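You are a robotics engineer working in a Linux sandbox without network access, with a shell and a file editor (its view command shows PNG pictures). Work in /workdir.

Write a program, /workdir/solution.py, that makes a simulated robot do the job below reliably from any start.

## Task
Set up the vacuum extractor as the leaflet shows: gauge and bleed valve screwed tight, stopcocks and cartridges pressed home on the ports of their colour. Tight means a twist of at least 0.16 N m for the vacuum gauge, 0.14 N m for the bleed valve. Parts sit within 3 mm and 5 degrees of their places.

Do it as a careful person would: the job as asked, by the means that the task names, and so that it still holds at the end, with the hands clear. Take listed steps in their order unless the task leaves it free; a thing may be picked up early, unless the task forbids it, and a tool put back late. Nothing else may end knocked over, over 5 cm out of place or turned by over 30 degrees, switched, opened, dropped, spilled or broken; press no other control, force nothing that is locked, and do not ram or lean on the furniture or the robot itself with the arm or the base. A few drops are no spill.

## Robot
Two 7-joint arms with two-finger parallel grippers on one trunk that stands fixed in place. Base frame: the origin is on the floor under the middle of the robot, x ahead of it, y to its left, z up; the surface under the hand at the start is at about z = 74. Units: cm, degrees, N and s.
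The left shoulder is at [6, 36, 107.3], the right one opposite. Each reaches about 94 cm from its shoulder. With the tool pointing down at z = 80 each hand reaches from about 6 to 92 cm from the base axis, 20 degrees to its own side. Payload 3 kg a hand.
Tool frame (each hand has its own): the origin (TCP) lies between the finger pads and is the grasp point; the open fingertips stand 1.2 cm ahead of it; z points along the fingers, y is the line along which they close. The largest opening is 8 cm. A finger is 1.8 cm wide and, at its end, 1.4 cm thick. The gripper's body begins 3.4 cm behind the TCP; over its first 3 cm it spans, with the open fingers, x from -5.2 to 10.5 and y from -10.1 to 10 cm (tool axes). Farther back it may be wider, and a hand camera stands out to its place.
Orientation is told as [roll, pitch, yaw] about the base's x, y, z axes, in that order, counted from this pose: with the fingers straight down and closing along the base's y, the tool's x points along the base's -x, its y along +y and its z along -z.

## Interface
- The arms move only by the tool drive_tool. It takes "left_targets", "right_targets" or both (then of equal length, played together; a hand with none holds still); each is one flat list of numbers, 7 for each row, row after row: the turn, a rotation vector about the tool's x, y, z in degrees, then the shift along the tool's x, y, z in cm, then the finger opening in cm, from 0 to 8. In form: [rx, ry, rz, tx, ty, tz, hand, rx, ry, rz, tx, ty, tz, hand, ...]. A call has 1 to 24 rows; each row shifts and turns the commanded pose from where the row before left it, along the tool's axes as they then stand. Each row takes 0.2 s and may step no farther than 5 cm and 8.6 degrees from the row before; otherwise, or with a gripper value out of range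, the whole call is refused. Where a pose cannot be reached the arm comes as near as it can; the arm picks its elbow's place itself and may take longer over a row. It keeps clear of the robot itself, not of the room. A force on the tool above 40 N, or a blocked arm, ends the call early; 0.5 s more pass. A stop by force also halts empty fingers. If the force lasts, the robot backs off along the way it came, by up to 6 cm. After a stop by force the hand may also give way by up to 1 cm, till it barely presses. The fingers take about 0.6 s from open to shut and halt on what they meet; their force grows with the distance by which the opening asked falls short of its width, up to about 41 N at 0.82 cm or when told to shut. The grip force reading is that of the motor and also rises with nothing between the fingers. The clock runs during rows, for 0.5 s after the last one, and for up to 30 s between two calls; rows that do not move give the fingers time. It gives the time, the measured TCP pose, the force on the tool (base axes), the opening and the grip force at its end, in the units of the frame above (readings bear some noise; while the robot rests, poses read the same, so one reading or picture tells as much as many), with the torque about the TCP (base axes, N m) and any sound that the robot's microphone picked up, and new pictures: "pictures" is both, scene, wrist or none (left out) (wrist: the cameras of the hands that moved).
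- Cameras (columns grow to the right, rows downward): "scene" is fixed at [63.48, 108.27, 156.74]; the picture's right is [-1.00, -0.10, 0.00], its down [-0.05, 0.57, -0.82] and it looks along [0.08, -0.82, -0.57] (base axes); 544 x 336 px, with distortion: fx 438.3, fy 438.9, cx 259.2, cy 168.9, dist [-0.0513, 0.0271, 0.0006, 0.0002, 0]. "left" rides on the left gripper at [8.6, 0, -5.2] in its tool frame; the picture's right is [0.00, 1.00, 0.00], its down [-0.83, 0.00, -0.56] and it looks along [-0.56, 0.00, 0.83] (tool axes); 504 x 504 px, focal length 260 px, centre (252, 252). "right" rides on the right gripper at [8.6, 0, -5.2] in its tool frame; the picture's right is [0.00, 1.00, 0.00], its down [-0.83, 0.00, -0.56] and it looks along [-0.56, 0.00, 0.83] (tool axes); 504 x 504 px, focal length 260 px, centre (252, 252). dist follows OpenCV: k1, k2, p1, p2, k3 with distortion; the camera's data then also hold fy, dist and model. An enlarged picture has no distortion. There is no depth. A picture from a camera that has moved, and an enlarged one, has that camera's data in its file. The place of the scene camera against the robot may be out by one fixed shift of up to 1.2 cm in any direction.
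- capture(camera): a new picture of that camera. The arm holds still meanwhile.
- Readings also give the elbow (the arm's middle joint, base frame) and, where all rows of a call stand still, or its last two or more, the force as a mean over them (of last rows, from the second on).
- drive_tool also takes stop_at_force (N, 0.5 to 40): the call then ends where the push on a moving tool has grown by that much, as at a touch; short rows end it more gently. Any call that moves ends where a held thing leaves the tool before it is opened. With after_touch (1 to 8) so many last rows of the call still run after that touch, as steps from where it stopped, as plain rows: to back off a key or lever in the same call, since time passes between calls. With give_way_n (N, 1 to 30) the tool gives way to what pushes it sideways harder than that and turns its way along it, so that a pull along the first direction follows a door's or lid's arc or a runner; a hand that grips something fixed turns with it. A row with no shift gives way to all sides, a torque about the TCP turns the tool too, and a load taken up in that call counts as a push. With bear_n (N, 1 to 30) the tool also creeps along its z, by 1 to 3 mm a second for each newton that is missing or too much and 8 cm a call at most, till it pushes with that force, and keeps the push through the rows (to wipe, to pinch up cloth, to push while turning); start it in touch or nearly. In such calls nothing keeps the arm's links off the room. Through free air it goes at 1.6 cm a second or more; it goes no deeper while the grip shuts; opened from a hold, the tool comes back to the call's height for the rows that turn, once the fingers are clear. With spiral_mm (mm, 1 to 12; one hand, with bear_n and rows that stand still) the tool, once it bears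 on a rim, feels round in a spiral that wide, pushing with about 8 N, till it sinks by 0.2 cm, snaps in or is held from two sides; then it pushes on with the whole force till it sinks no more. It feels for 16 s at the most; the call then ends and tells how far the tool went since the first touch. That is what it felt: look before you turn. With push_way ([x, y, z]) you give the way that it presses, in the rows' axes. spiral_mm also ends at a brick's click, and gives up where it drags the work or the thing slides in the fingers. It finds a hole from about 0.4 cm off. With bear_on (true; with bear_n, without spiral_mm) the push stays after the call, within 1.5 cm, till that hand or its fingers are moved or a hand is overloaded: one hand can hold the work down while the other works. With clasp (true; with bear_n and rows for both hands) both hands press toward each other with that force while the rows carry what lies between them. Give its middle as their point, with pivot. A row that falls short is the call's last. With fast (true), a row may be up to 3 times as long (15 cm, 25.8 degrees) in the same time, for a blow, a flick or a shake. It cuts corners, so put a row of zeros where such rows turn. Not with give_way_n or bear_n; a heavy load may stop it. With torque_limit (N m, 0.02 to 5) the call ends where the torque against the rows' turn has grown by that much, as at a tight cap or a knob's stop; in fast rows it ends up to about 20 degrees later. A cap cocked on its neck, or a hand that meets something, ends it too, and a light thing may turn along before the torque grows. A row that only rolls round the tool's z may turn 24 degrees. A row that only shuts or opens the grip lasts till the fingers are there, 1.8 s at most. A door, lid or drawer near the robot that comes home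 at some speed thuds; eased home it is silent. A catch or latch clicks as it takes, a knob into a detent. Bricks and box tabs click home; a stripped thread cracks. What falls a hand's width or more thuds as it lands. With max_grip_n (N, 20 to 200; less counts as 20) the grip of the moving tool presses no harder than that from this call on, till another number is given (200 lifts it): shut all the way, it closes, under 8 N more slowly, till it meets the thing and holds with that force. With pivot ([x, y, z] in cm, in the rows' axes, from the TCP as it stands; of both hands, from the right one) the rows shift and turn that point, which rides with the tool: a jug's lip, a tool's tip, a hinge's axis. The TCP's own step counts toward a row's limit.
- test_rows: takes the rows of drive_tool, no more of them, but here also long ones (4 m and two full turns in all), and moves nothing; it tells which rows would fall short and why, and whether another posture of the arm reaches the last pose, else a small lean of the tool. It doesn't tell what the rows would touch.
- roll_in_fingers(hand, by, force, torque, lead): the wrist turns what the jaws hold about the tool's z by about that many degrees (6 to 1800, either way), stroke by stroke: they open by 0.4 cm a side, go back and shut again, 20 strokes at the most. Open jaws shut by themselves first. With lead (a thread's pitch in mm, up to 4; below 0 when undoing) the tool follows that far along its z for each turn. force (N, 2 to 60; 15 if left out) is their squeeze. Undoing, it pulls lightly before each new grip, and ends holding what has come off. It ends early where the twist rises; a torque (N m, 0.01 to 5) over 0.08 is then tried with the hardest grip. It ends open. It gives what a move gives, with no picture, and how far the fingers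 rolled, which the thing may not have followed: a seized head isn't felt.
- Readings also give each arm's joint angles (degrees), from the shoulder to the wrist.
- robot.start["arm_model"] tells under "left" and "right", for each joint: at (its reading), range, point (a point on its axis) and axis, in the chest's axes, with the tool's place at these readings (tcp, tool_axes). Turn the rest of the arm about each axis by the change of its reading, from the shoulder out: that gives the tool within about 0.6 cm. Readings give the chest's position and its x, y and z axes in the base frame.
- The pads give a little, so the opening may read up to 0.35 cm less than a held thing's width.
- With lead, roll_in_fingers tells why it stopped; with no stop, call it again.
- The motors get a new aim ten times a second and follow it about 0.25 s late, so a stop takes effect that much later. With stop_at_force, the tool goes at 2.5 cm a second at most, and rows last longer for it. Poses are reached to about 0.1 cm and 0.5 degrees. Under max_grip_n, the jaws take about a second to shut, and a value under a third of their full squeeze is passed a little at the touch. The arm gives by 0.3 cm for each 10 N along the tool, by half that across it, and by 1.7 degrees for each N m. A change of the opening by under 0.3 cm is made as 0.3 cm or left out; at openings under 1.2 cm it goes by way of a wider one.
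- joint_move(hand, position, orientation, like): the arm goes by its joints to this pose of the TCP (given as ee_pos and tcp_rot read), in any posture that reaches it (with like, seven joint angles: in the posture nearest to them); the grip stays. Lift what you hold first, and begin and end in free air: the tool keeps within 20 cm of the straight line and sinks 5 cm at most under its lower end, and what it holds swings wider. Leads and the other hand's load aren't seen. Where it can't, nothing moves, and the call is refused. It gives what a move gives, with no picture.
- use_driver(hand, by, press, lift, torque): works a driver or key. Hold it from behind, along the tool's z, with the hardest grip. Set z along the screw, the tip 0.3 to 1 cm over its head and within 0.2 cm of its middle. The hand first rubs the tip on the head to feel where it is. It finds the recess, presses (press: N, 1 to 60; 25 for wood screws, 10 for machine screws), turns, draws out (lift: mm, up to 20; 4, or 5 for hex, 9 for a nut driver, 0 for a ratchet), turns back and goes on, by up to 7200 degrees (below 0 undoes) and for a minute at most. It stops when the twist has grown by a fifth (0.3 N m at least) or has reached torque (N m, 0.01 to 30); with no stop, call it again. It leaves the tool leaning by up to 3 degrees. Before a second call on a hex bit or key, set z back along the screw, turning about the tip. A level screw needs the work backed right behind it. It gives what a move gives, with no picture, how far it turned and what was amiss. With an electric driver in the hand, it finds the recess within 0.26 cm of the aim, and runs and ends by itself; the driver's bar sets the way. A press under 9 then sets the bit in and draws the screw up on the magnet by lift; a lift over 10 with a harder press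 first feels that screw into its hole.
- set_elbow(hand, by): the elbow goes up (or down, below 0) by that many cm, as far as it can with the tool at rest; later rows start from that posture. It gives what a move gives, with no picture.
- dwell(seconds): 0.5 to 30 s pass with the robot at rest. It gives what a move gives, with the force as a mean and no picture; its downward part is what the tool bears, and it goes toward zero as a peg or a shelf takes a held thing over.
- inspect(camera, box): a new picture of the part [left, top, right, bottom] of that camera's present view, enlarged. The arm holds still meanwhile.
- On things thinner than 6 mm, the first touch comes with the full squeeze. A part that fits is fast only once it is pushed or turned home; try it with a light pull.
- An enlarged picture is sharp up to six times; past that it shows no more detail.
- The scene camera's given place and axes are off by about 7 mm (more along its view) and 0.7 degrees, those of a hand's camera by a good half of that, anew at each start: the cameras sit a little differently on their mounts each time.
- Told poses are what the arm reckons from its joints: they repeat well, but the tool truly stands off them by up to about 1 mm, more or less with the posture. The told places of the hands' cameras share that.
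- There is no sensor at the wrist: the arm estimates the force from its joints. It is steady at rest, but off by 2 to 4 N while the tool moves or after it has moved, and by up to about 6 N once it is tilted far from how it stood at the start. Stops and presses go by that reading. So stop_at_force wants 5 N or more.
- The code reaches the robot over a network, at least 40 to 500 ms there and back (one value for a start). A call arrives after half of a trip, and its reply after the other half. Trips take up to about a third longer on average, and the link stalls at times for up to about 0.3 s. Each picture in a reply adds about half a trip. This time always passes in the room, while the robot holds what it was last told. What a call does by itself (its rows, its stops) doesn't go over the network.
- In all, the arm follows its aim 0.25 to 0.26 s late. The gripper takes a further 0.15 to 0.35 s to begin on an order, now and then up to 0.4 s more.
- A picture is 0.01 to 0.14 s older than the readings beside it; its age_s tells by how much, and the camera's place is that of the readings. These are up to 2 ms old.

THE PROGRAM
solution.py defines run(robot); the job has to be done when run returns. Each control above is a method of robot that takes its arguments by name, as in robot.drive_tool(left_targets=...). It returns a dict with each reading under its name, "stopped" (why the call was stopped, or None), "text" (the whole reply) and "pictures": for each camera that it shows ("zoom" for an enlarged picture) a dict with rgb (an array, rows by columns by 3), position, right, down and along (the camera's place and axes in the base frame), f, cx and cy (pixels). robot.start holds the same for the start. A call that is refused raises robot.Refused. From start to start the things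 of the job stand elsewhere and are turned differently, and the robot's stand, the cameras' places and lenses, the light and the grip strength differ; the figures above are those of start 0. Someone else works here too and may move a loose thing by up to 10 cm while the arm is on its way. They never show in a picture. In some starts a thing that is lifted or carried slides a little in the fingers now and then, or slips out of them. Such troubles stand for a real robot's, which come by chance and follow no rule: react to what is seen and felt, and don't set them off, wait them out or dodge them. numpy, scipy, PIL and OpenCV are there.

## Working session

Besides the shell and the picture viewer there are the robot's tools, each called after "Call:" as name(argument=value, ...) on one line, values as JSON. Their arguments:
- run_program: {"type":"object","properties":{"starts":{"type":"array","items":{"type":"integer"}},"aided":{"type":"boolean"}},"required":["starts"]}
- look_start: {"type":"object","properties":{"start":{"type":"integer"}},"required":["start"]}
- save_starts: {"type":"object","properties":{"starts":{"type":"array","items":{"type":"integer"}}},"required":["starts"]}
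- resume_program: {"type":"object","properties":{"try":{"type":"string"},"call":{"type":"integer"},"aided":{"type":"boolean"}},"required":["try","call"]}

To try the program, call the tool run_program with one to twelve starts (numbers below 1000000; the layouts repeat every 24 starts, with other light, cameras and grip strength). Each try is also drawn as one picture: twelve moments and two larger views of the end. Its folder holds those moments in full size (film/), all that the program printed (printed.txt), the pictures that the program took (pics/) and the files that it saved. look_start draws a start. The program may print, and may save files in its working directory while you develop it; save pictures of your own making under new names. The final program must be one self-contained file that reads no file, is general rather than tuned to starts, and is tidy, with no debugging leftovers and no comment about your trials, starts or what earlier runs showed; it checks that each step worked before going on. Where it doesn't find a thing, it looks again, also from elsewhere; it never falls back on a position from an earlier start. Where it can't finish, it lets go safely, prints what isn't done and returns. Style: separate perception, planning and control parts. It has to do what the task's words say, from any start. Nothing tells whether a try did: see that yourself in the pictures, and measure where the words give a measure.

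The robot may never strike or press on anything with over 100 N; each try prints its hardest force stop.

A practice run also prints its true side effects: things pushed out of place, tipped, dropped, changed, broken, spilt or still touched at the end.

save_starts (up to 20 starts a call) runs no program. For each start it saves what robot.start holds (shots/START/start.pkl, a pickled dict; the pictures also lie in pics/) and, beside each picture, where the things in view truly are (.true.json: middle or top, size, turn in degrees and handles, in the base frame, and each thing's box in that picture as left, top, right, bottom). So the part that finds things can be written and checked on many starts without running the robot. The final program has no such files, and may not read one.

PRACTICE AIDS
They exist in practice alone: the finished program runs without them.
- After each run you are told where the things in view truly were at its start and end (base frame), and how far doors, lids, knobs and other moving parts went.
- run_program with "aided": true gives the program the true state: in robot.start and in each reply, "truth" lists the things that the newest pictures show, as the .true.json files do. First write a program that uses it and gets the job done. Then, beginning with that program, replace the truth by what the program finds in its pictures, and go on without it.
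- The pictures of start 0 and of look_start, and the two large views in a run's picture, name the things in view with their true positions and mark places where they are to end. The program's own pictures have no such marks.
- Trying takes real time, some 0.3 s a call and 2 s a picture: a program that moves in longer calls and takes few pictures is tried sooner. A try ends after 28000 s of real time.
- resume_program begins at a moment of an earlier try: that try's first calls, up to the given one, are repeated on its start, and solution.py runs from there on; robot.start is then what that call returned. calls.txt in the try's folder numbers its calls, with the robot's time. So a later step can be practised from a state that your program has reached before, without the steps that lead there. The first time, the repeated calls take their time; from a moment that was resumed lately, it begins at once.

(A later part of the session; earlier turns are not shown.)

View /workdir/runs/055_start204/film.png

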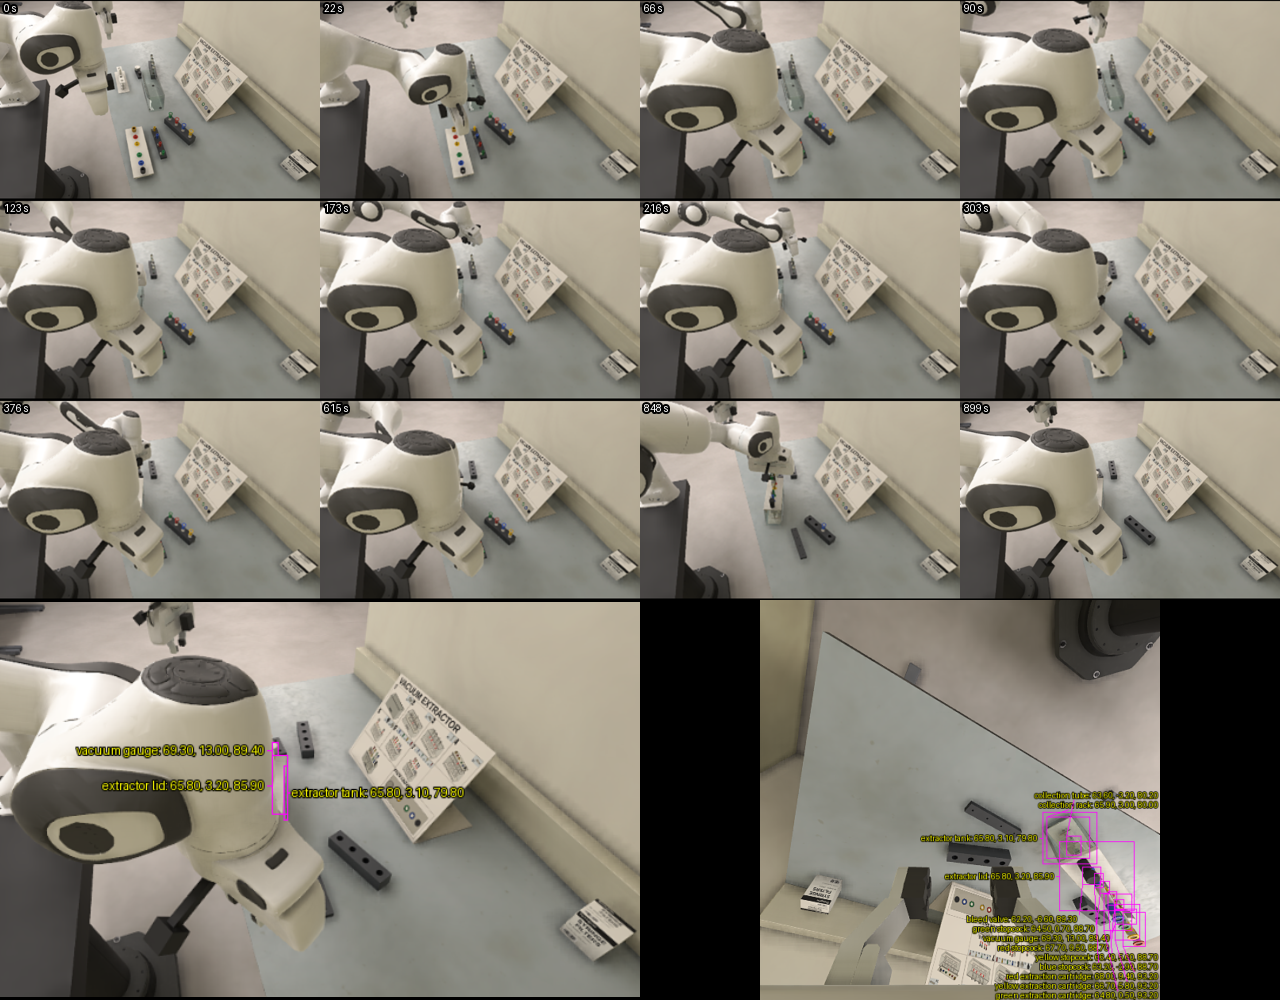

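```bash
cd /workdir && ls runs/055_start204 && ls runs/055_start204/pics | grep png | wc -l && wc -l runs/055_start204/calls.txt && cat src/5_job.py
```

```text
calls.txt
film
film.png
pics
printed.txt
solution.py
117
358 runs/055_start204/calls.txt


# ======================================================================
# The job
# ======================================================================

class Workplace:
    """The two arms and the things known to be round them."""

    def __init__(self, robot):
        readings = dict(robot.start)
        self.arms = {side: Arm(robot, side, readings) for side in SIGN}
        self.things = []

    def every(self, kind):
        return [thing for thing in self.things if thing.kind == kind]

    def the(self, kind):
        return self.every(kind)[0]

    def others(self, *things):
        left_out = [part for thing in things for part in thing.family]
        return [thing for thing in self.things if thing not in left_out and not thing.lost]

    def travel(self, arm, goal):
        for other in self.arms.values():
            if other is not arm:
                self.park(other)
        self.follow_route(arm, within_reach(goal, arm.side))

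    def park(self, arm):
        rest = tool_at((52, 42 * SIGN[arm.side], 110), -30 * SIGN[arm.side])
        if apart(arm.pose, rest)[0] > 2:
            self.follow_route(arm, rest)

    def follow_route(self, arm, goal):
        body = np.vstack([hand_shape(max(arm.jaws, arm.opening)).skin(1.2)]
                         + [apply(part.local, part.shape.skin(1.0)) for part in arm.load])
        floor = BENCH + (TANK_RIM + 1.5 if level_distance(arm.pose, goal) > 5 else 0)
        arm.move(*route(arm.pose, goal, arm.side, body, self.others(*arm.load), floor))


# What stands on each side of the bench; the first thing serves to calibrate that side's camera.
STANDS = {"left": ("rack", "tank", "tube holder", "fitting holder"),
          "right": ("lid", "stopcock holder", "cartridge holder")}
# The agreement from which one picture is enough to tell where a thing stands.
SURE = {"tank": 0.42, "rack": 0.62, "lid": 0.68, "tube holder": 0.45, "fitting holder": 0.5,
        "stopcock holder": 0.64, "cartridge holder": 0.6}


class Scout(Workplace):
    """Moves the hand cameras about to find and measure things."""

    def view(self, arm, thing, points=None):
        return arm.look(points, screens_of(self.others(thing)))

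    def search(self, arm, things, middle, spans):
        """Looks for standing things round a place, from one viewpoint after another."""
        if any(part.kind in LONG for part in arm.load):
            arm = self.arms[OTHER[arm.side]]
        sightings, sign = {thing: [] for thing in things}, SIGN[arm.side]
        known = self.others(*things, *arm.load)
        x, y = np.clip(middle[0] - 2, 55, 71), sign * np.clip(sign * middle[1], 6, 45)
        for dx, dy, yaw in ((0, 0, 0), (-4, 7, -50), (-7, -3, 35), (-8, 4, -120)):
            self.travel(arm, tool_at((x + dx, y + sign * dy, 109), sign * yaw, 15))
            view = arm.look(None, screens_of(arm.load))
            for thing, earlier in list(sightings.items()):
                found = [(mark, pose) for mark, pose in search_bench(view, thing.whole, middle, spans)
                         if clearance(apply(standing(pose), thing.shape.skin(1.0)) + (0, 0, 0.5), known) > -0.4]
                mark, pose = found[0] if found else (0, thing.pose)
                if mark > SURE[thing.kind] or any(mark > 0.3 and apart(pose, seen)[0] < 1.5 for seen in earlier):
                    thing.pose = standing(facing_like(pose, thing.pose))
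                    del sightings[thing]
                earlier.append(pose)
            if not sightings:
                return
        raise Trouble(f"the {next(iter(sightings))} is not to be found")

    def survey(self, arm):
        """Calibrates the arm's camera on one thing, then finds the other things on its side."""
        landmark, *things = (Thing(kind, frame(yaw=-90)) for kind in STANDS[arm.side])
        for thing in things:
            for kind, place in STOCK.get(thing.kind, ()):
                Thing(kind, thing.pose @ frame(*place), thing)
        region = (73, 19 * SIGN[arm.side]), (22, 28)
        for _ in range(4):
            self.search(arm, [landmark], *region)
            if self.calibrate(arm, landmark):
                break
        else:
            raise Trouble(f"the {arm.side} camera could not be calibrated")
        self.things.append(landmark)
        self.search(arm, things, *region)
        self.things += [part for thing in things for part in thing.family]

    def calibrate(self, arm, thing):
        groups, poses = [], []
        for height, yaws in ((24, (0, -90, -180)), (16, (-180, -90))):
            groups.append([])
            for yaw in yaws:
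                self.travel(arm, tool_at(thing.pose[:3, 3] + (0, 0, height), yaw * SIGN[arm.side]))
                view = arm.look()
                mark, pose = fit_uncalibrated(view, thing.shape, thing.pose)
                if mark < 0.5:
                    return False
                groups[-1].append(view)
                poses.append(pose)
        correction, pose = calibrate(groups, thing.shape, poses)
        if min(agreement([view], thing.shape, pose) for group in groups for view in group) < 0.5:
            return False
        arm.correction, thing.pose = correction, pose
        return True

    def locate(self, arm, thing):
        """Measures where a thing stands, with all that it bears, near its known place."""
        whole = thing.whole
        view = self.view(arm, thing, apply(thing.pose, whole.corners * (1.1, 1.3, 1)))
        mark, thing.pose = fit_standing(view, whole, thing.pose)
        if thing.kind in STOCK and mark < 0.7:
            # A row of like parts also matches fairly well one slot off.
            shifted = max((fit_standing(view, whole, thing.pose @ frame(x)) for x in (-4.5, 4.5)), key=first)
            if shifted[0] > mark + 0.1:
                mark, thing.pose = shifted
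        if thing.kind == "tank" and not thing.load:
            thing.pose = fit([view], feet_shape(), thing.pose, STANDING)
        return mark, view

    def sight(self, arm, thing, viewpoint):
        """Measures a standing thing from a viewpoint, given in its frame; looks farther if it seems to have gone."""
        needed = 0.45 if thing.kind in STOCK else SURE[thing.kind]
        for _ in range(4):
            self.travel(arm, upright(thing.pose) @ viewpoint)
            before = thing.pose
            mark, view = self.locate(arm, thing)
            if mark < needed:
                thing.pose, needed = before, 0.25
                self.search(arm, [thing], before[:2, 3], (13, 13))
                if apart(before, thing.pose)[0] > 1.5:
                    raise Moved(f"the {thing} has been moved")
            elif apart(before, thing.pose)[0] < 1.2:
                return view
        raise Trouble(f"the {thing} does not keep its place")

    def locate_label(self, arm, before):
        """The pose of the closed tank by its label alone: where the lid has it, or else where it stood before."""
        tank = self.the("tank")
        self.travel(arm, tank.pose @ tool_at((0, -11, 16), 90))
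        view = self.view(arm, tank, np.vstack([apply(pose, label_shape().points) for pose in (tank.pose, before)]))
        return best_fit([view], label_shape(), [tank.pose, before], STANDING, 0.4)[1]

    def measure(self, arm, part):
        """Measures from close by where a part rests."""
        view = self.view(arm, part, apply(part.pose, part.shape.corners))
        mark, part.pose = best_fit([view], part.shape, [part.pose], (0.3, 0.3, 0.03, 0.3, 0.3, 2), 0.15)
        return mark, view

    def measure_held(self, arm, part, grips):
        """Measures how a part lies in the fingers, from guesses at that in the tool frame."""
        view = self.view(arm, part, apply(part.pose, part.shape.corners + (0, 0, -0.5)))
        mark, pose = max((fit_held(view, part.shape, arm.pose @ grip, arm.pose) for grip in grips), key=first)
        if mark > 0.3:
            part.pose = pose
        return mark, view

    def measure_seat(self, arm, seat):
        """Measures from close by where a seat's base lies round its mouth."""
        base, shape, trust = seat.base, seat.base.whole, (0.3, 0.3, 0.02, 0.05, 0.05, 0.2)
        if base.kind in SLOT_RADIUS:
            shape.ring(*seat.spot[:2, 3], base.shape.height, SLOT_RADIUS[base.kind], 48)
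            trust = (0.15, 0.15, 0.15, 0.05, 0.05, 0.2)
        mouth = upright(raised(seat.pose, seat.depth))
        view = self.view(arm, base, apply(mouth, Shape().ring(0, 0, 0, 2.5).points))
        mark, base.pose = best_fit([view], shape, [base.pose], trust, 0.15, mouth)
        return mark, view

    def measure_seated(self, arm, part):
        view = self.view(arm, part, apply(part.pose, part.shape.corners))
        rough = candidates([view], part.shape, [part.pose], (0.6, 0.6), 0.06)
        mark, part.pose = best_fit([view], part.shape, [part.pose, *rough], (0.3, 0.3, 0.15, 2, 2, 5), 0.2)
        return mark, view

    def read_colours(self, arm, kind):
        holder = self.the(f"{kind} holder")
        for yaw in (90, 130, 50, 90):
            with suppress(Moved):
                view = self.sight(arm, holder, tool_at((0, -2, 20), yaw, 15))
                for part in holder.load:
                    part.colour = part_colour(view, part, part.pose)
            if {part.colour for part in self.every(kind)} == set(COLOURS):
                return
        raise Trouble(f"the colours in the {holder} are not clear")

    def read_ports(self, arm):
        """Tells the lid's ends apart by the brass boss; gives the place of each colour's port."""
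        lid = self.the("lid")
        for yaw in (0, 40, -40, 0):
            with suppress(Moved):
                view = self.sight(arm, lid, tool_at((0, 0, 19), yaw + np.copysign(90, -yaw_of(lid.pose))))
                brass, black = (view.colours(apply(lid.pose, Shape().ring(x, 0, BOSS_TOP, 0.86).points)).sum()
                                for x in BOSSES.values())
                if black > brass:
                    lid.pose = lid.pose @ turn(0, 0, 180)
                ports = {ring_colour(view, lid.pose, x, LID_TOP, 0.95): x for x in PORTS}
                if set(ports) == set(COLOURS):
                    return ports
        raise Trouble("the colours of the ports are not clear")


# The agreement from which several pictures are enough to tell how a part lies, where that is more than usual.
LIKELY = {"rack": 0.62, "lid": 0.6, "gauge": 0.52}


class Finder(Scout):
    """Looks for parts that have got lost."""

    def find(self, part, seat):
        """Finds a part in its seat, in a slot near the place where it was lost, or else lying about."""
        found = part.kind in LONG and self.find_long(part)
        places = feasible((level_distance(part.pose, place.pose), place) for place in (seat, *free_slots(part))
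                          if not found or apart(part.pose, place.pose)[0] < 1.5)
        found |= any(self.find_perched(part, place) for distance, place in places if distance < 15)
        if not found and (part.fast or part.kind in LONG or not self.find_fallen(part)):
            raise Impasse(f"the {part} is not to be found")
        part.lost = False

    def two_views(self, part, points):
        """Pictures of the points from two sides, by the part's own hand unless they lie far over."""
        own = SIDE[part.kind]
        arm = self.arms[own if SIGN[own] * points[:, 1].mean() > -10 else OTHER[own]]
        views = []
        for tool in plan_views(points, arm.side, self.others(part)):
            self.travel(arm, tool)
            views.append(self.view(arm, part, points))
        return views

    def find_perched(self, part, seat):
        """Tells whether the part stands in the seat."""
        stand = seat.base.root
        for _ in range(2):
            with suppress(Trouble):
                self.sight(self.arms[SIDE[part.kind]], stand, tool_at((0, -2, stand.whole.height + 14), 90, 15))
                break
        views = self.two_views(part, apply(seat.pose, part.shape.corners))
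        mark, pose = fit_perched(views, part, seat.pose)
        sits = apart(pose, seat.pose)[0] < seat.play + 0.15 and tilt_of(pose) < 5
        if mark > 0.3 and sits and colour_fits(views, part, pose):
            part.put(pose, seat.base)
        return part.carrier is seat.base

    def overviews(self, part):
        """Pictures of the bench from above, first round the place where the part was lost."""
        own = SIDE[part.kind]
        for side in (own, OTHER[own]):
            sign = SIGN[side]
            y = np.clip(sign * part.pose[1, 3], 8, 40)
            for x, y, yaw in ((70, y, 0), (67, y, -90), (68, 12, -170), (62, 45, -60)):
                self.travel(self.arms[side], tool_at((x, sign * y, 109), sign * yaw, 15))
                yield self.view(self.arms[side], part)

    def find_fallen(self, part):
        """Tells whether a small part has been found lying about."""
        things, tried = self.others(part), []
        for overview in self.overviews(part):
            for point in telltales(overview, part, things, 3):
                if all(np.linalg.norm(point - other) > 1.5 for other in tried):
                    tried.append(point)
                    views = self.two_views(part, point + Shape().ring(0, 0, 0, part.shape.height).points)
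                    if self.settle_on(part, views, fit_fallen(views, part, point, overview.eye)):
                        return True
        return False

    def find_long(self, part):
        """Tells whether the rack or the lid has been found, upright or askew."""
        overviews = self.overviews(part)
        for pair in zip(overviews, overviews):
            mark, pose = search_bench(pair[0], part.shape, part.pose[:2, 3], (18, 18))[0]
            if mark > SURE[part.kind]:
                part.pose = standing(facing_like(pose, part.pose))
                return True
            marks, poses = zip(*search_askew(pair, part))
            if marks[0] > 0.55:
                views = [*pair, *self.two_views(part, apply(poses[0], part.shape.corners))]
                if self.settle_on(part, views, fit_askew(views, part.shape, poses[:3])):
                    return True
        return False

    def settle_on(self, part, views, fits):
        """Takes the best of the fits, given as (agreement, pose), that can be the part; tells whether there is one."""
        solid = [thing for thing in self.others(part) if thing is not part.home]
        options = []
        for mark, pose in fits:
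            skin = apply(pose, part.shape.skin())
            over_bench = skin[skin[:, 0] >= min(FRONT, np.median(skin[:, 0]))]
            sunk = max(0, -0.12 - clearance(over_bench, solid, from_above=False))
            if part.kind in COLOURED:
                mark += 0.1 * any(part_colour(view, part, pose) == (part.colour or "yellow") for view in views)
            if mark > LIKELY.get(part.kind, 0.44) and sunk < 0.33 and colour_fits(views, part, pose):
< truncated lines 306-309 >
...(options)


# The wrist's twist for each thread, which lies above the part's by the friction of the joint.
THREADS = {"gauge": 0.34, "valve": 0.27}
PUSH_FITS = ("stopcock", "cartridge")


class Handler(Finder):
    """Takes parts up and puts them down."""

    def take(self, arm, part, seat):
        """Grasps a part that stands ready, so that it can go to the seat."""
        hold, stand = plan_pick(part, seat, arm.side, self.others(part)), part.root
        arm.jaws = OPENING[part.kind]
        if tilt_of(stand.pose) < 2 and stand.pose[2, 3] < BENCH + 0.5:
            over = inv(stand.pose) @ part.pose @ hold
            self.sight(arm, stand, raised(over, max(8, 15 - over[2, 3])))
        else:
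            self.travel(arm, short_of(part.pose @ hold, 8))
        self.seize(arm, part, hold, WIDTH[part.kind] - 0.45, WIDTH[part.kind] + 0.25)

    def seize(self, arm, part, hold, narrowest, widest):
        """From above a part: measures it once more, then grasps it at the hold, a tool pose in its frame."""
        part.bad_holds.append(hold)
        before = part.pose
        arm.move(*[short_of(before @ hold, 3.5)] * 2)
        mark, view = self.measure(arm, part)
        if mark < 0.3 or not colour_fits([view], part, part.pose):
            raise Trouble(f"the {part} is not in its place")
        spin = yaw_of(inv(before) @ part.pose)
        if abs(spin) > 8 and part.carrier is not None:
            raise Moved(f"the {part} is turned otherwise than it seemed")
        goal = part.pose @ turn(0, 0, -spin * has_fallen_over(part)) @ hold
        arm.move(short_of(goal, 2.2))
        if arm.feel(goal, step=1, stop_at_force=7) and apart(arm.pose, goal)[0] > 0.25:
            raise Trouble(f"the fingers met the {part} too early")
        arm.grasp(part, narrowest, widest)
        part.bad_holds.pop()

    def bring(self, arm, part, seat):
        """Carries the held part to the mouth of a seat."""
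        base, stand = seat.base, seat.base.root
        over = raised(seat.pose @ inv(part.local), seat.depth + 2)
        if base.kind not in STOCK:
            self.sight(arm, stand, inv(stand.pose) @ over @ frame(-7 if part.kind in LONG else 0))
        if base.kind in STOCK or part.kind in LONG:
            self.travel(arm, raised(seat.pose @ inv(part.local), seat.depth + 2))
        if self.measure_held(arm, part, [part.local])[0] < (0.5 if part.kind in LONG else 0.3):
            raise Trouble(f"it is not clear how the {part} lies in the fingers")
        if part.kind in LONG:
            way = [pose @ inv(part.local) for pose in corner_first(raised(seat.pose, seat.depth), arm.side)]
            arm.move(way[0])
            arm.feel(*(tool for tool in way for _ in range(2)), step=0.3, stop_at_force=22)
        else:
            self.measure_seat(arm, seat)
            arm.move(raised(seat.pose @ inv(part.local), seat.depth + 0.5))

    def insert(self, arm, part, seat, grope=False):
        """Lowers the held part into the seat with a light push."""
        goal = seat.pose @ inv(part.local)
        arm.heard = ""
        left = self.push_in(arm, seat, goal)
        if grope and left > seat.play:
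            arm.drive([np.zeros(6)] * 2, bear_n=8, spiral_mm=3, push_way=(-arm.pose[2, :3]).tolist())
            left = self.push_in(arm, seat, raised(arm.pose, (goal - arm.pose)[2, 3]))
        if left > seat.play and "snap" not in arm.heard:
            arm.rise(max(1, seat.depth + 1 - left))
            raise Trouble(f"the {part} stopped {left:.1f} cm short of its seat")

    def push_in(self, arm, seat, goal):
        """Moves the hand down toward the goal until it touches; gives the way that is left."""
        arm.feel(raised(goal, -seat.push / 20), step=0.5, stop_at_force=seat.push)
        if (arm.pose - goal)[2, 3] > seat.play - 0.2:
            # The hand backs off after a touch, and a thread that has taken would lift the lid with it.
            arm.feel(raised(goal, seat.play - 0.35), step=0.2, stop_at_force=seat.push + 6)
        return (arm.pose - goal)[2, 3]

    def deliver(self, arm, part, seat):
        """Gets the held part into a seat; gives the seat, turned as the part is, or None if it does not go in."""
        for attempt in range(4):
            tool = plan_place(part.kind, part.local, seat, arm.side, self.others(part))[1]
            if tool is None:
                break
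            met = seat._replace(spot=inv(seat.base.pose) @ tool @ part.local)
            try:
                self.bring(arm, part, met)
                self.insert(arm, part, met, attempt > 0 and part.kind not in LONG)
                return met
            except Trouble as trouble:
                if not arm.still_holds():
                    raise
                print(trouble)
        return None

    def press_home(self, arm, part, seat):
        for force in (20, 30):
            if "snap" not in arm.heard:
                arm.feel(raised(arm.pose, -2.4), step=0.15, stop_at_force=force)
        if "snap" not in arm.heard:
            raise Trouble(f"the {part} did not snap home")
        # The hand backs off after a touch; the lid must not hang from it when the fingers open.
        arm.feel(raised(arm.pose, min(0, (seat.pose - part.pose)[2, 3]) - 0.05))

    def fasten(self, arm, part, seat):
        """Screws or presses the inserted part home, if it is of that kind, and lets go of it."""
        if part.kind in PUSH_FITS:
            self.press_home(arm, part, seat)
        part.put(seat.pose, seat.base)
        if part.kind not in THREADS:
            arm.grip(OPENING[part.kind])
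        elif arm.screw(THREADS[part.kind]):
            arm.snug(THREADS[part.kind] + 0.11)
        else:
            raise Trouble(f"the {part} does not get tight")
        part.fast = part.kind in (*THREADS, *PUSH_FITS)
        if part.kind == "cartridge":
            self.unhook(arm, part)
        arm.rise(4)

    def unhook(self, arm, part):
        """Frees and straightens a part that has slid in the fingers, as its flange may stay hooked on an open pad."""
        slide = (arm.pose - part.pose)[2, 3] - GRIPS[part.kind][0]
        if slide > 0.3:
            arm.feel(*[raised(arm.pose, -slide)] * 2, step=0.3)
            arm.grip(0)
            arm.grip(OPENING[part.kind])

    def pick_up(self, part):
        """Takes up a part that has fallen over."""
        side, tool, opening = plan_rescue(part, free_slots(part), self.others(part))
        arm = self.arms[side]
        arm.jaws = opening
        self.travel(arm, short_of(tool, 6))
        self.seize(arm, part, inv(part.pose) @ tool, 0.3, opening)
        arm.rise(4, 1.0)
        self.measure_held(arm, part, settled_grips(part))

    def set_down(self, arm, part):
        """Stands the held part in a free slot of its holder, or else lays it on the bench."""
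        slot = plan_stand(part.kind, part.local, free_slots(part), arm.side, self.others(part))[1]
        if slot is None or self.deliver(arm, part, slot) is None:
            self.travel(arm, raised(plan_lay(part.kind, part.local, arm.side, self.others(part), arm.pose), 3))
            self.lower(arm, part)
        self.abandon(arm, part)

    def lower(self, arm, part):
        """Lowers a part, if it is still held, until it touches what is below."""
        with suppress(Trouble):
            if arm.still_holds():
                arm.feel(raised(arm.pose, BENCH - 0.2 - part.points()[:, 2].min()), step=0.2, stop_at_force=6)

    def abandon(self, arm, part):
        """Opens the fingers and lifts them off a part, whose place is then in doubt."""
        part.put(part.pose, None)
        part.lost = True
        if arm.jaws == 0:
            arm.grip(max(OPENING[part.kind], arm.opening + 0.9))
        arm.feel(*[raised(arm.pose, 4)] * 2, step=1.5)


TRIES = 10


class Fitter(Handler):
    """Carries out single steps, and mends what goes wrong in them."""

    def draw_tank(self):
        """Draws the tank, unless it stands well, to where both hands reach all its ports."""
        arm, tank = self.arms[SIDE["tank"]], self.the("tank")
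        place, slant = plan_tank(tank, self.others(tank)), plan_tank_grip(upright(tank.pose), self.others())
        if slant is None or apart(place, tank.pose)[0] < 1.5:
            return
        arm.jaws, viewpoint = OPENING["tank"], raised(tank_grip(np.eye(4)), 9)
        self.sight(arm, tank, viewpoint)
        try:
            self.carry_tank(arm, tank, place, *slant)
        except Trouble as trouble:
            self.lower(arm, tank)
            self.abandon(arm, tank)
            tank.pose, tank.lost = standing(tank.pose), False
            self.search(arm, [tank], tank.pose[:2, 3], (13, 13))
            raise Moved(trouble) from trouble
        self.sight(arm, tank, viewpoint)

    def carry_tank(self, arm, tank, place, lean, tilt):
        before = upright(tank.pose)
        hold = tank_grip(before, lean, tilt)
        arm.move(*[short_of(hold, 3)] * 2)
        arm.move(hold, step=1, stop_at_force=8)
        if self.locate(arm, tank)[0] < 0.45 - (abs(lean) + tilt) / 200 or apart(before, tank.pose)[0] > 0.8:
            raise Trouble("the tank is not in its place")
        arm.grasp(tank, 0.3, WIDTH["tank"] + 0.25 + tilt / 25)
        # The pads square the wall between them.
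        tank.local, arm.width = inv(tank_grip(np.eye(4), lean)), WIDTH["tank"]
        goal = place @ inv(tank.local)
        arm.move(raised(arm.pose, 0.9), step=0.3)
        body = apply(tank.local, tank.shape.skin(1.0))
        arm.move(*route(raised(hold, 0.9), raised(goal, 0.9), arm.side, body, self.others(tank), BENCH, 1.2), step=1.5)
        arm.move(raised(goal, 0.5))
        arm.move(raised(arm.pose, -0.9), step=0.2)
        tank.put(place, None)
        arm.grip(OPENING["tank"])
        arm.rise(4)

    def install(self, part, base, spot):
        """Fits a part at a spot of its base."""
        seat = Seat(base, spot, *ENTRY[part.kind])
        for attempt in range(TRIES):
            try:
                self.make_ready(part, seat)
                if (attempt > 0 or part.kind in LONG) and self.the("lid").carrier is None:
                    self.draw_tank()
                self.fit(self.arms[SIDE[part.kind]], part, seat)
                return
            except Impasse:
                raise
            except Moved as trouble:
                print(trouble)
            except Trouble as trouble:
                print(trouble)
                self.regroup(part)
        raise Trouble(f"the {part} could not be fitted")

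    def mount(self, part, x, height):
        """Fits a part on the lid; if that then stands elsewhere, makes sure that the tank has gone with it."""
        tank = self.the("tank")
        before = tank.pose
        self.install(part, self.the("lid"), frame(x, 0, height))
        if differ(before, tank.pose) and differ(self.locate_label(self.arms[SIDE[part.kind]], before), tank.pose):
            raise Impasse("the lid has come off the tank")

    def make_ready(self, part, seat):
        """Sees to it that the part's place is known and that it stands there, ready to be taken."""
        for _ in range(5):
            if isinstance(part.carrier, Arm):
                self.set_down(part.carrier, part)
            if part.lost:
                self.find(part, seat)
            if not has_fallen_over(part):
                return
            self.pick_up(part)
        raise Trouble(f"the {part} could not be stood up")

    def fit(self, arm, part, seat):
        seated = part.carrier is seat.base
        if seated and (part.fast or part.kind not in (*THREADS, *PUSH_FITS)):
            return
        self.take(arm, part, seat)
        if seated and part.kind in THREADS:
            self.insert(arm, part, seat)
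        else:
            arm.rise(4, 1.0)
            seat = self.deliver(arm, part, seat)
            if seat is None:
                raise Trouble(f"the {part} does not go in")
        self.fasten(arm, part, seat)
        mark = self.measure_seated(arm, part)[0]
        distance, angle = apart(seat.spot, part.local)
        if mark < 0.3 or distance > 0.45 or angle > 5:
            raise Trouble(f"the {part} does not sit as it should")
        part.local = frame(*part.local[:2, 3], seat.spot[2, 3], yaw_of(part.local)) if part.kind in LONG else seat.spot

    def regroup(self, part):
        """After a mishap: unless the part is still held, draws the hand off it."""
        arm = min(self.arms.values(), key=lambda arm: apart(arm.pose, part.pose)[0])
        if not arm.still_holds():
            self.abandon(arm, part)


class Job(Fitter):
    """The leaflet's steps."""

    def __init__(self, robot):
        super().__init__(robot)
        self.ports = {}
        self.steps = [("finding the things", self.find_things), ("the rack", self.fit_rack),
                      ("the tubes", self.fit_tubes), ("the lid", self.fit_lid),
                      ("the gauge and the bleed valve", self.screw_fittings),
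                      ("the stopcocks", self.fit_stopcocks), ("the cartridges", self.fit_cartridges)]

    def find_things(self):
        self.survey(self.arms["right"])
        self.ports = self.read_ports(self.arms["right"])
        for kind in PUSH_FITS:
            self.read_colours(self.arms["right"], kind)
        self.survey(self.arms["left"])

    def fit_rack(self):
        self.install(self.the("rack"), self.the("tank"), frame(0, 0, TANK_FLOOR))

    def fit_tubes(self):
        for tube, x in zip(self.every("tube"), sorted(PORTS, key=abs)):
            self.install(tube, self.the("rack"), frame(x, 0, RACK_BASE))

    def fit_lid(self):
        self.install(self.the("lid"), self.the("tank"), frame(0, 0, TANK_RIM - LID_UNDERSIDE))

    def screw_fittings(self):
        for kind, x in BOSSES.items():
            self.mount(self.the(kind), x, BOSS_TOP - STEM)

    def fit_by_colour(self, kind, height):
        for part in sorted(self.every(kind), key=lambda part: self.ports[part.colour]):
            self.mount(part, self.ports[part.colour], height)

    def fit_stopcocks(self):
        self.fit_by_colour("stopcock", STOPCOCK_FOOT)

    def fit_cartridges(self):
        self.fit_by_colour("cartridge", CARTRIDGE_FOOT)

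    def leave(self):
        """Puts down what is still held and takes the hands away."""
        for arm in self.arms.values():
            for part in list(arm.load):
                try:
                    self.set_down(arm, part)
                except Trouble:
                    self.lower(arm, part)
                    self.abandon(arm, part)
            with suppress(Trouble):
                self.park(arm)


def run(robot):
    job = Job(robot)
    for index, (_, step) in enumerate(job.steps):
        try:
            step()
        except Exception as trouble:
            print(f"{trouble}; not done: " + ", ".join(name for name, _ in job.steps[index:]))
            break
    job.leave()
```

```bash
cd /workdir && cat mont.py; ls runs/055_start204/pics | grep png | tail -52 | tr '\n' ' '; sed -n '215,358p' runs/055_start204/calls.txt | cut -c1-130
```

```text
import sys, glob
from PIL import Image, ImageDraw
run, lo, hi = sys.argv[1], int(sys.argv[2]), int(sys.argv[3]); W = int(sys.argv[4]) if len(sys.argv) > 4 else 250; cols = 1750 // W
fs = [f for f in sorted(glob.glob(f'runs/{run}/pics/*.png')) if lo <= int(f.split('/')[-1].split('_')[0]) <= hi]
im = Image.new('RGB', (W*cols, W*((len(fs)+cols-1)//cols)))
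for i,f in enumerate(fs):
    p = Image.open(f).convert('RGB').resize((W,W)); ImageDraw.Draw(p).text((3,3), f.split('/')[-1][:3], fill=(255,255,0)); im.paste(p, (W*(i%cols), W*(i//cols)))
im.save('tmp/m.png')
236_zoom.png 237_zoom.png 238_zoom.png 248_zoom.png 251_zoom.png 253_zoom.png 260_zoom.png 261_zoom.png 262_zoom.png 269_zoom.png 271_zoom.png 273_zoom.png 279_zoom.png 280_zoom.png 282_zoom.png 289_zoom.png 291_zoom.png 293_zoom.png 299_zoom.png 300_zoom.png 301_zoom.png 309_zoom.png 311_zoom.png 313_zoom.png 319_zoom.png 320_zoom.png 321_zoom.png 329_zoom.png 331_zoom.png 333_zoom.png 339_zoom.png 340_zoom.png 341_zoom.png 348_zoom.png 351_zoom.png 353_zoom.png 359_zoom.png 360_zoom.png 361_zoom.png 367_zoom.png 369_zoom.png 371_zoom.png 378_zoom.png 379_zoom.png 380_zoom.png 386_zoom.png 388_zoom.png 390_zoom.png 396_zoom.png 397_zoom.png 398_zoom.png 406_zoom.png 215 644.6 s drive_tool
216 649.1 s drive_tool
217 649.4 s inspect
218 650.6 s inspect
219 652.6 s inspect
220 654.0 s drive_tool
221 655.7 s drive_tool
222 658.3 s drive_tool
223 659.2 s drive_tool
224 661.4 s drive_tool
225 662.9 s drive_tool
226 663.1 s inspect
227 667.7 s drive_tool
228 667.9 s inspect
229 669.9 s drive_tool
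230 670.2 s inspect
231 671.9 s drive_tool
232 673.6 s drive_tool
233 675.9 s drive_tool
234 677.6 s drive_tool
235 681.6 s drive_tool
236 681.8 s inspect
237 683.3 s inspect
238 685.4 s inspect
239 687.9 s drive_tool
240 689.8 s drive_tool
241 692.3 s drive_tool
242 693.2 s drive_tool
243 695.5 s drive_tool
244 697.1 s drive_tool
245 697.3 s inspect
246 702.4 s drive_tool
247 702.7 s inspect
248 704.5 s drive_tool
249 704.7 s inspect
250 706.5 s drive_tool
251 708.2 s drive_tool
252 710.5 s drive_tool
253 712.2 s drive_tool
254 716.6 s drive_tool
255 716.9 s inspect
256 718.5 s inspect
257 720.8 s inspect
258 722.2 s drive_tool
259 723.9 s drive_tool
260 726.3 s drive_tool
261 727.2 s drive_tool
262 729.5 s drive_tool
263 731.0 s drive_tool
264 731.2 s inspect
265 735.3 s drive_tool
266 735.5 s inspect
267 737.1 s drive_tool
268 737.3 s inspect
269 739.0 s drive_tool
270 740.6 s drive_tool
271 743.0 s drive_tool
272 744.9 s drive_tool
273 748.6 s drive_tool
274 748.9 s inspect
275 750.7 s inspect
276 753.1 s inspect
277 754.7 s drive_tool
278 756.2 s drive_tool
279 758.6 s drive_tool
280 759.5 s drive_tool
281 761.8 s drive_tool
282 763.3 s drive_tool
283 763.6 s inspect
284 768.6 s drive_tool
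285 768.8 s inspect
286 770.8 s drive_tool
287 771.0 s inspect
288 772.1 s drive_tool
289 773.7 s drive_tool
290 776.0 s drive_tool
291 777.8 s drive_tool
292 782.1 s drive_tool
293 782.4 s inspect
294 783.9 s inspect
295 785.6 s inspect
296 787.1 s drive_tool
297 789.0 s drive_tool
298 792.4 s drive_tool
299 793.3 s drive_tool
300 795.5 s drive_tool
301 797.1 s drive_tool
302 797.3 s inspect
303 802.7 s drive_tool
304 802.9 s inspect
305 804.9 s drive_tool
306 805.1 s inspect
307 806.3 s drive_tool
308 808.0 s drive_tool
309 810.3 s drive_tool
310 812.0 s drive_tool
311 816.9 s drive_tool
312 817.1 s inspect
313 819.2 s inspect
314 821.1 s inspect
315 822.7 s drive_tool
316 824.8 s drive_tool
317 825.7 s drive_tool
318 828.0 s drive_tool
319 829.5 s drive_tool
320 829.8 s inspect
321 834.2 s drive_tool
322 834.4 s inspect
323 836.3 s drive_tool
324 836.5 s inspect
325 837.7 s drive_tool
326 839.4 s drive_tool
327 841.7 s drive_tool
328 843.5 s drive_tool
329 847.5 s drive_tool
330 847.7 s inspect
331 849.9 s inspect
332 851.8 s inspect
333 853.1 s drive_tool
334 855.1 s drive_tool
335 856.0 s drive_tool
336 858.3 s drive_tool
337 859.9 s drive_tool
338 860.1 s inspect
339 864.8 s drive_tool
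340 865.1 s inspect
341 866.9 s drive_tool
342 867.1 s inspect
343 868.4 s drive_tool
344 870.0 s drive_tool
345 872.3 s drive_tool
346 874.0 s drive_tool
347 878.6 s drive_tool
348 878.8 s inspect
349 880.8 s inspect
350 882.6 s inspect
351 884.1 s drive_tool
352 885.8 s drive_tool
353 889.3 s drive_tool
354 890.3 s drive_tool
355 892.4 s drive_tool
356 893.9 s drive_tool
357 894.1 s inspect
358 899.3 s drive_tool
```

```bash
cd /workdir && python mont.py 055_start204 279 406 250 && cat src/4_control.py
```

```text
# ======================================================================
# Control
# ======================================================================

class Arm:
    """One arm with its gripper and camera."""

    def __init__(self, robot, side, readings):
        self.robot, self.side, self.readings = robot, side, readings
        # The opening asked for, the opening at the last grasp, what is held, and the sounds so far.
        self.jaws, self.width, self.load, self.heard = 8.0, 0.0, [], ""
        self.correction = np.eye(4)

    def read(self, name):
        return np.array(self.readings[f"{self.side}_{name}"], float)

    @property
    def pose(self):
        pose = frame(*self.read("ee_pos"))
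        pose[:3, :3] = Rotation.from_euler("xyz", self.read("tcp_rot"), degrees=True).as_matrix()
        return pose @ FINGERS_DOWN

    @property
    def opening(self):
        return float(self.read("opening"))

    def call(self, control, **arguments):
        """Gives the reason why the call was stopped, or None."""
        try:
            reply = getattr(self.robot, control)(**arguments)
        except self.robot.Refused as refusal:
            raise Trouble(f"the {self.side} arm refused: {refusal}") from refusal
        self.readings.update(reply)
        self.heard += str(reply.get("heard", ""))
        return reply["stopped"]

    def drive(self, rows, **options):
        """Plays the rows; tells whether they were stopped."""
        for start in range(0, len(rows), 24):
            targets = [float(value) for row in rows[start:start + 24] for value in (*row, self.jaws)]
            stopped = self.call("drive_tool", **{f"{self.side}_targets": targets}, **options)
            if self.load and self.opening < self.width - 0.3:
                raise Trouble(f"the {self.load[0]} slipped in the fingers")
            if stopped:
                return True
        return False

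    def feel(self, *goals, step=4.0, **options):
        """Moves through the poses; tells whether something stopped the hand."""
        poses = [self.pose]
        for goal in goals:
            poses += between(poses[-1], goal, self.side, step)
        steps = [inv(before) @ after for before, after in zip(poses, poses[1:])]
        return self.drive([np.r_[rotvec(one), one[:3, 3]] for one in steps], **options)

    def move(self, *goals, **options):
        if self.feel(*goals, **options):
            raise Trouble(f"the {self.side} hand met something on its way")

    def rise(self, height, step=1.5):
        self.move(*[raised(self.pose, height)] * 2, step=step)

    def grip(self, opening):
        self.jaws = float(np.clip(opening, 0, 8))
        self.drive([np.zeros(6)] * 6)

    def grasp(self, thing, narrowest, widest):
        self.grip(0)
        if not narrowest < self.opening < widest:
            raise Trouble(f"the fingers did not close on the {thing} as they should")
        self.width = self.opening
        thing.put(thing.pose, self)

    def still_holds(self):
        """Shuts the fingers anew on the load; tells whether it is still between them."""
        if not self.load:
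            return False
        self.width = 0.0
        self.grip(0)
        self.width = self.opening
        return self.width > 0.3

    def screw(self, torque):
        """Turns what the fingers hold clockwise, stroke by stroke; tells whether the twist reached the torque."""
        for _ in range(5):
            stopped = self.call("roll_in_fingers", hand=self.side, by=1080, force=15, torque=torque, lead=1.0)
            self.jaws = min(8.0, self.opening)
            if stopped:
                return "rose to the torque" in stopped
        return False

    def snug(self, torque):
        """A last, slow stroke with the hardest grip, which takes a screwed part up to its stop."""
        opening, degree = self.jaws, np.r_[0, 0, 1.0, 0, 0, 0]
        self.drive([-8 * degree] * 2)
        self.grip(0)
        self.drive([0.6 * degree] * 24, torque_limit=torque)
        self.grip(opening)

    def look(self, points=None, screens=()):
        """A picture of the hand's camera, enlarged round the points."""
        box = [0, 0, 504, 504]
        if points is not None:
            local = apply(inv(self.pose @ MOUNT @ self.correction), points)
            pixels = np.clip(252 + 260 * local[:, :2] / np.maximum(local[:, 2:], 1), 0, 504)
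            half = np.clip(np.ptp(pixels, axis=0).max() / 2 + 10, 42, 252)
            middle = np.clip((pixels.min(0) + pixels.max(0)) / 2, half, 504 - half)
            box = [int(value) for value in (*middle - half, *middle + half)]
        picture = self.robot.inspect(camera=self.side, box=box)["pictures"]["zoom"]
        return View(picture, self.correction, [(hand_shape(self.opening), self.pose), *screens])
```

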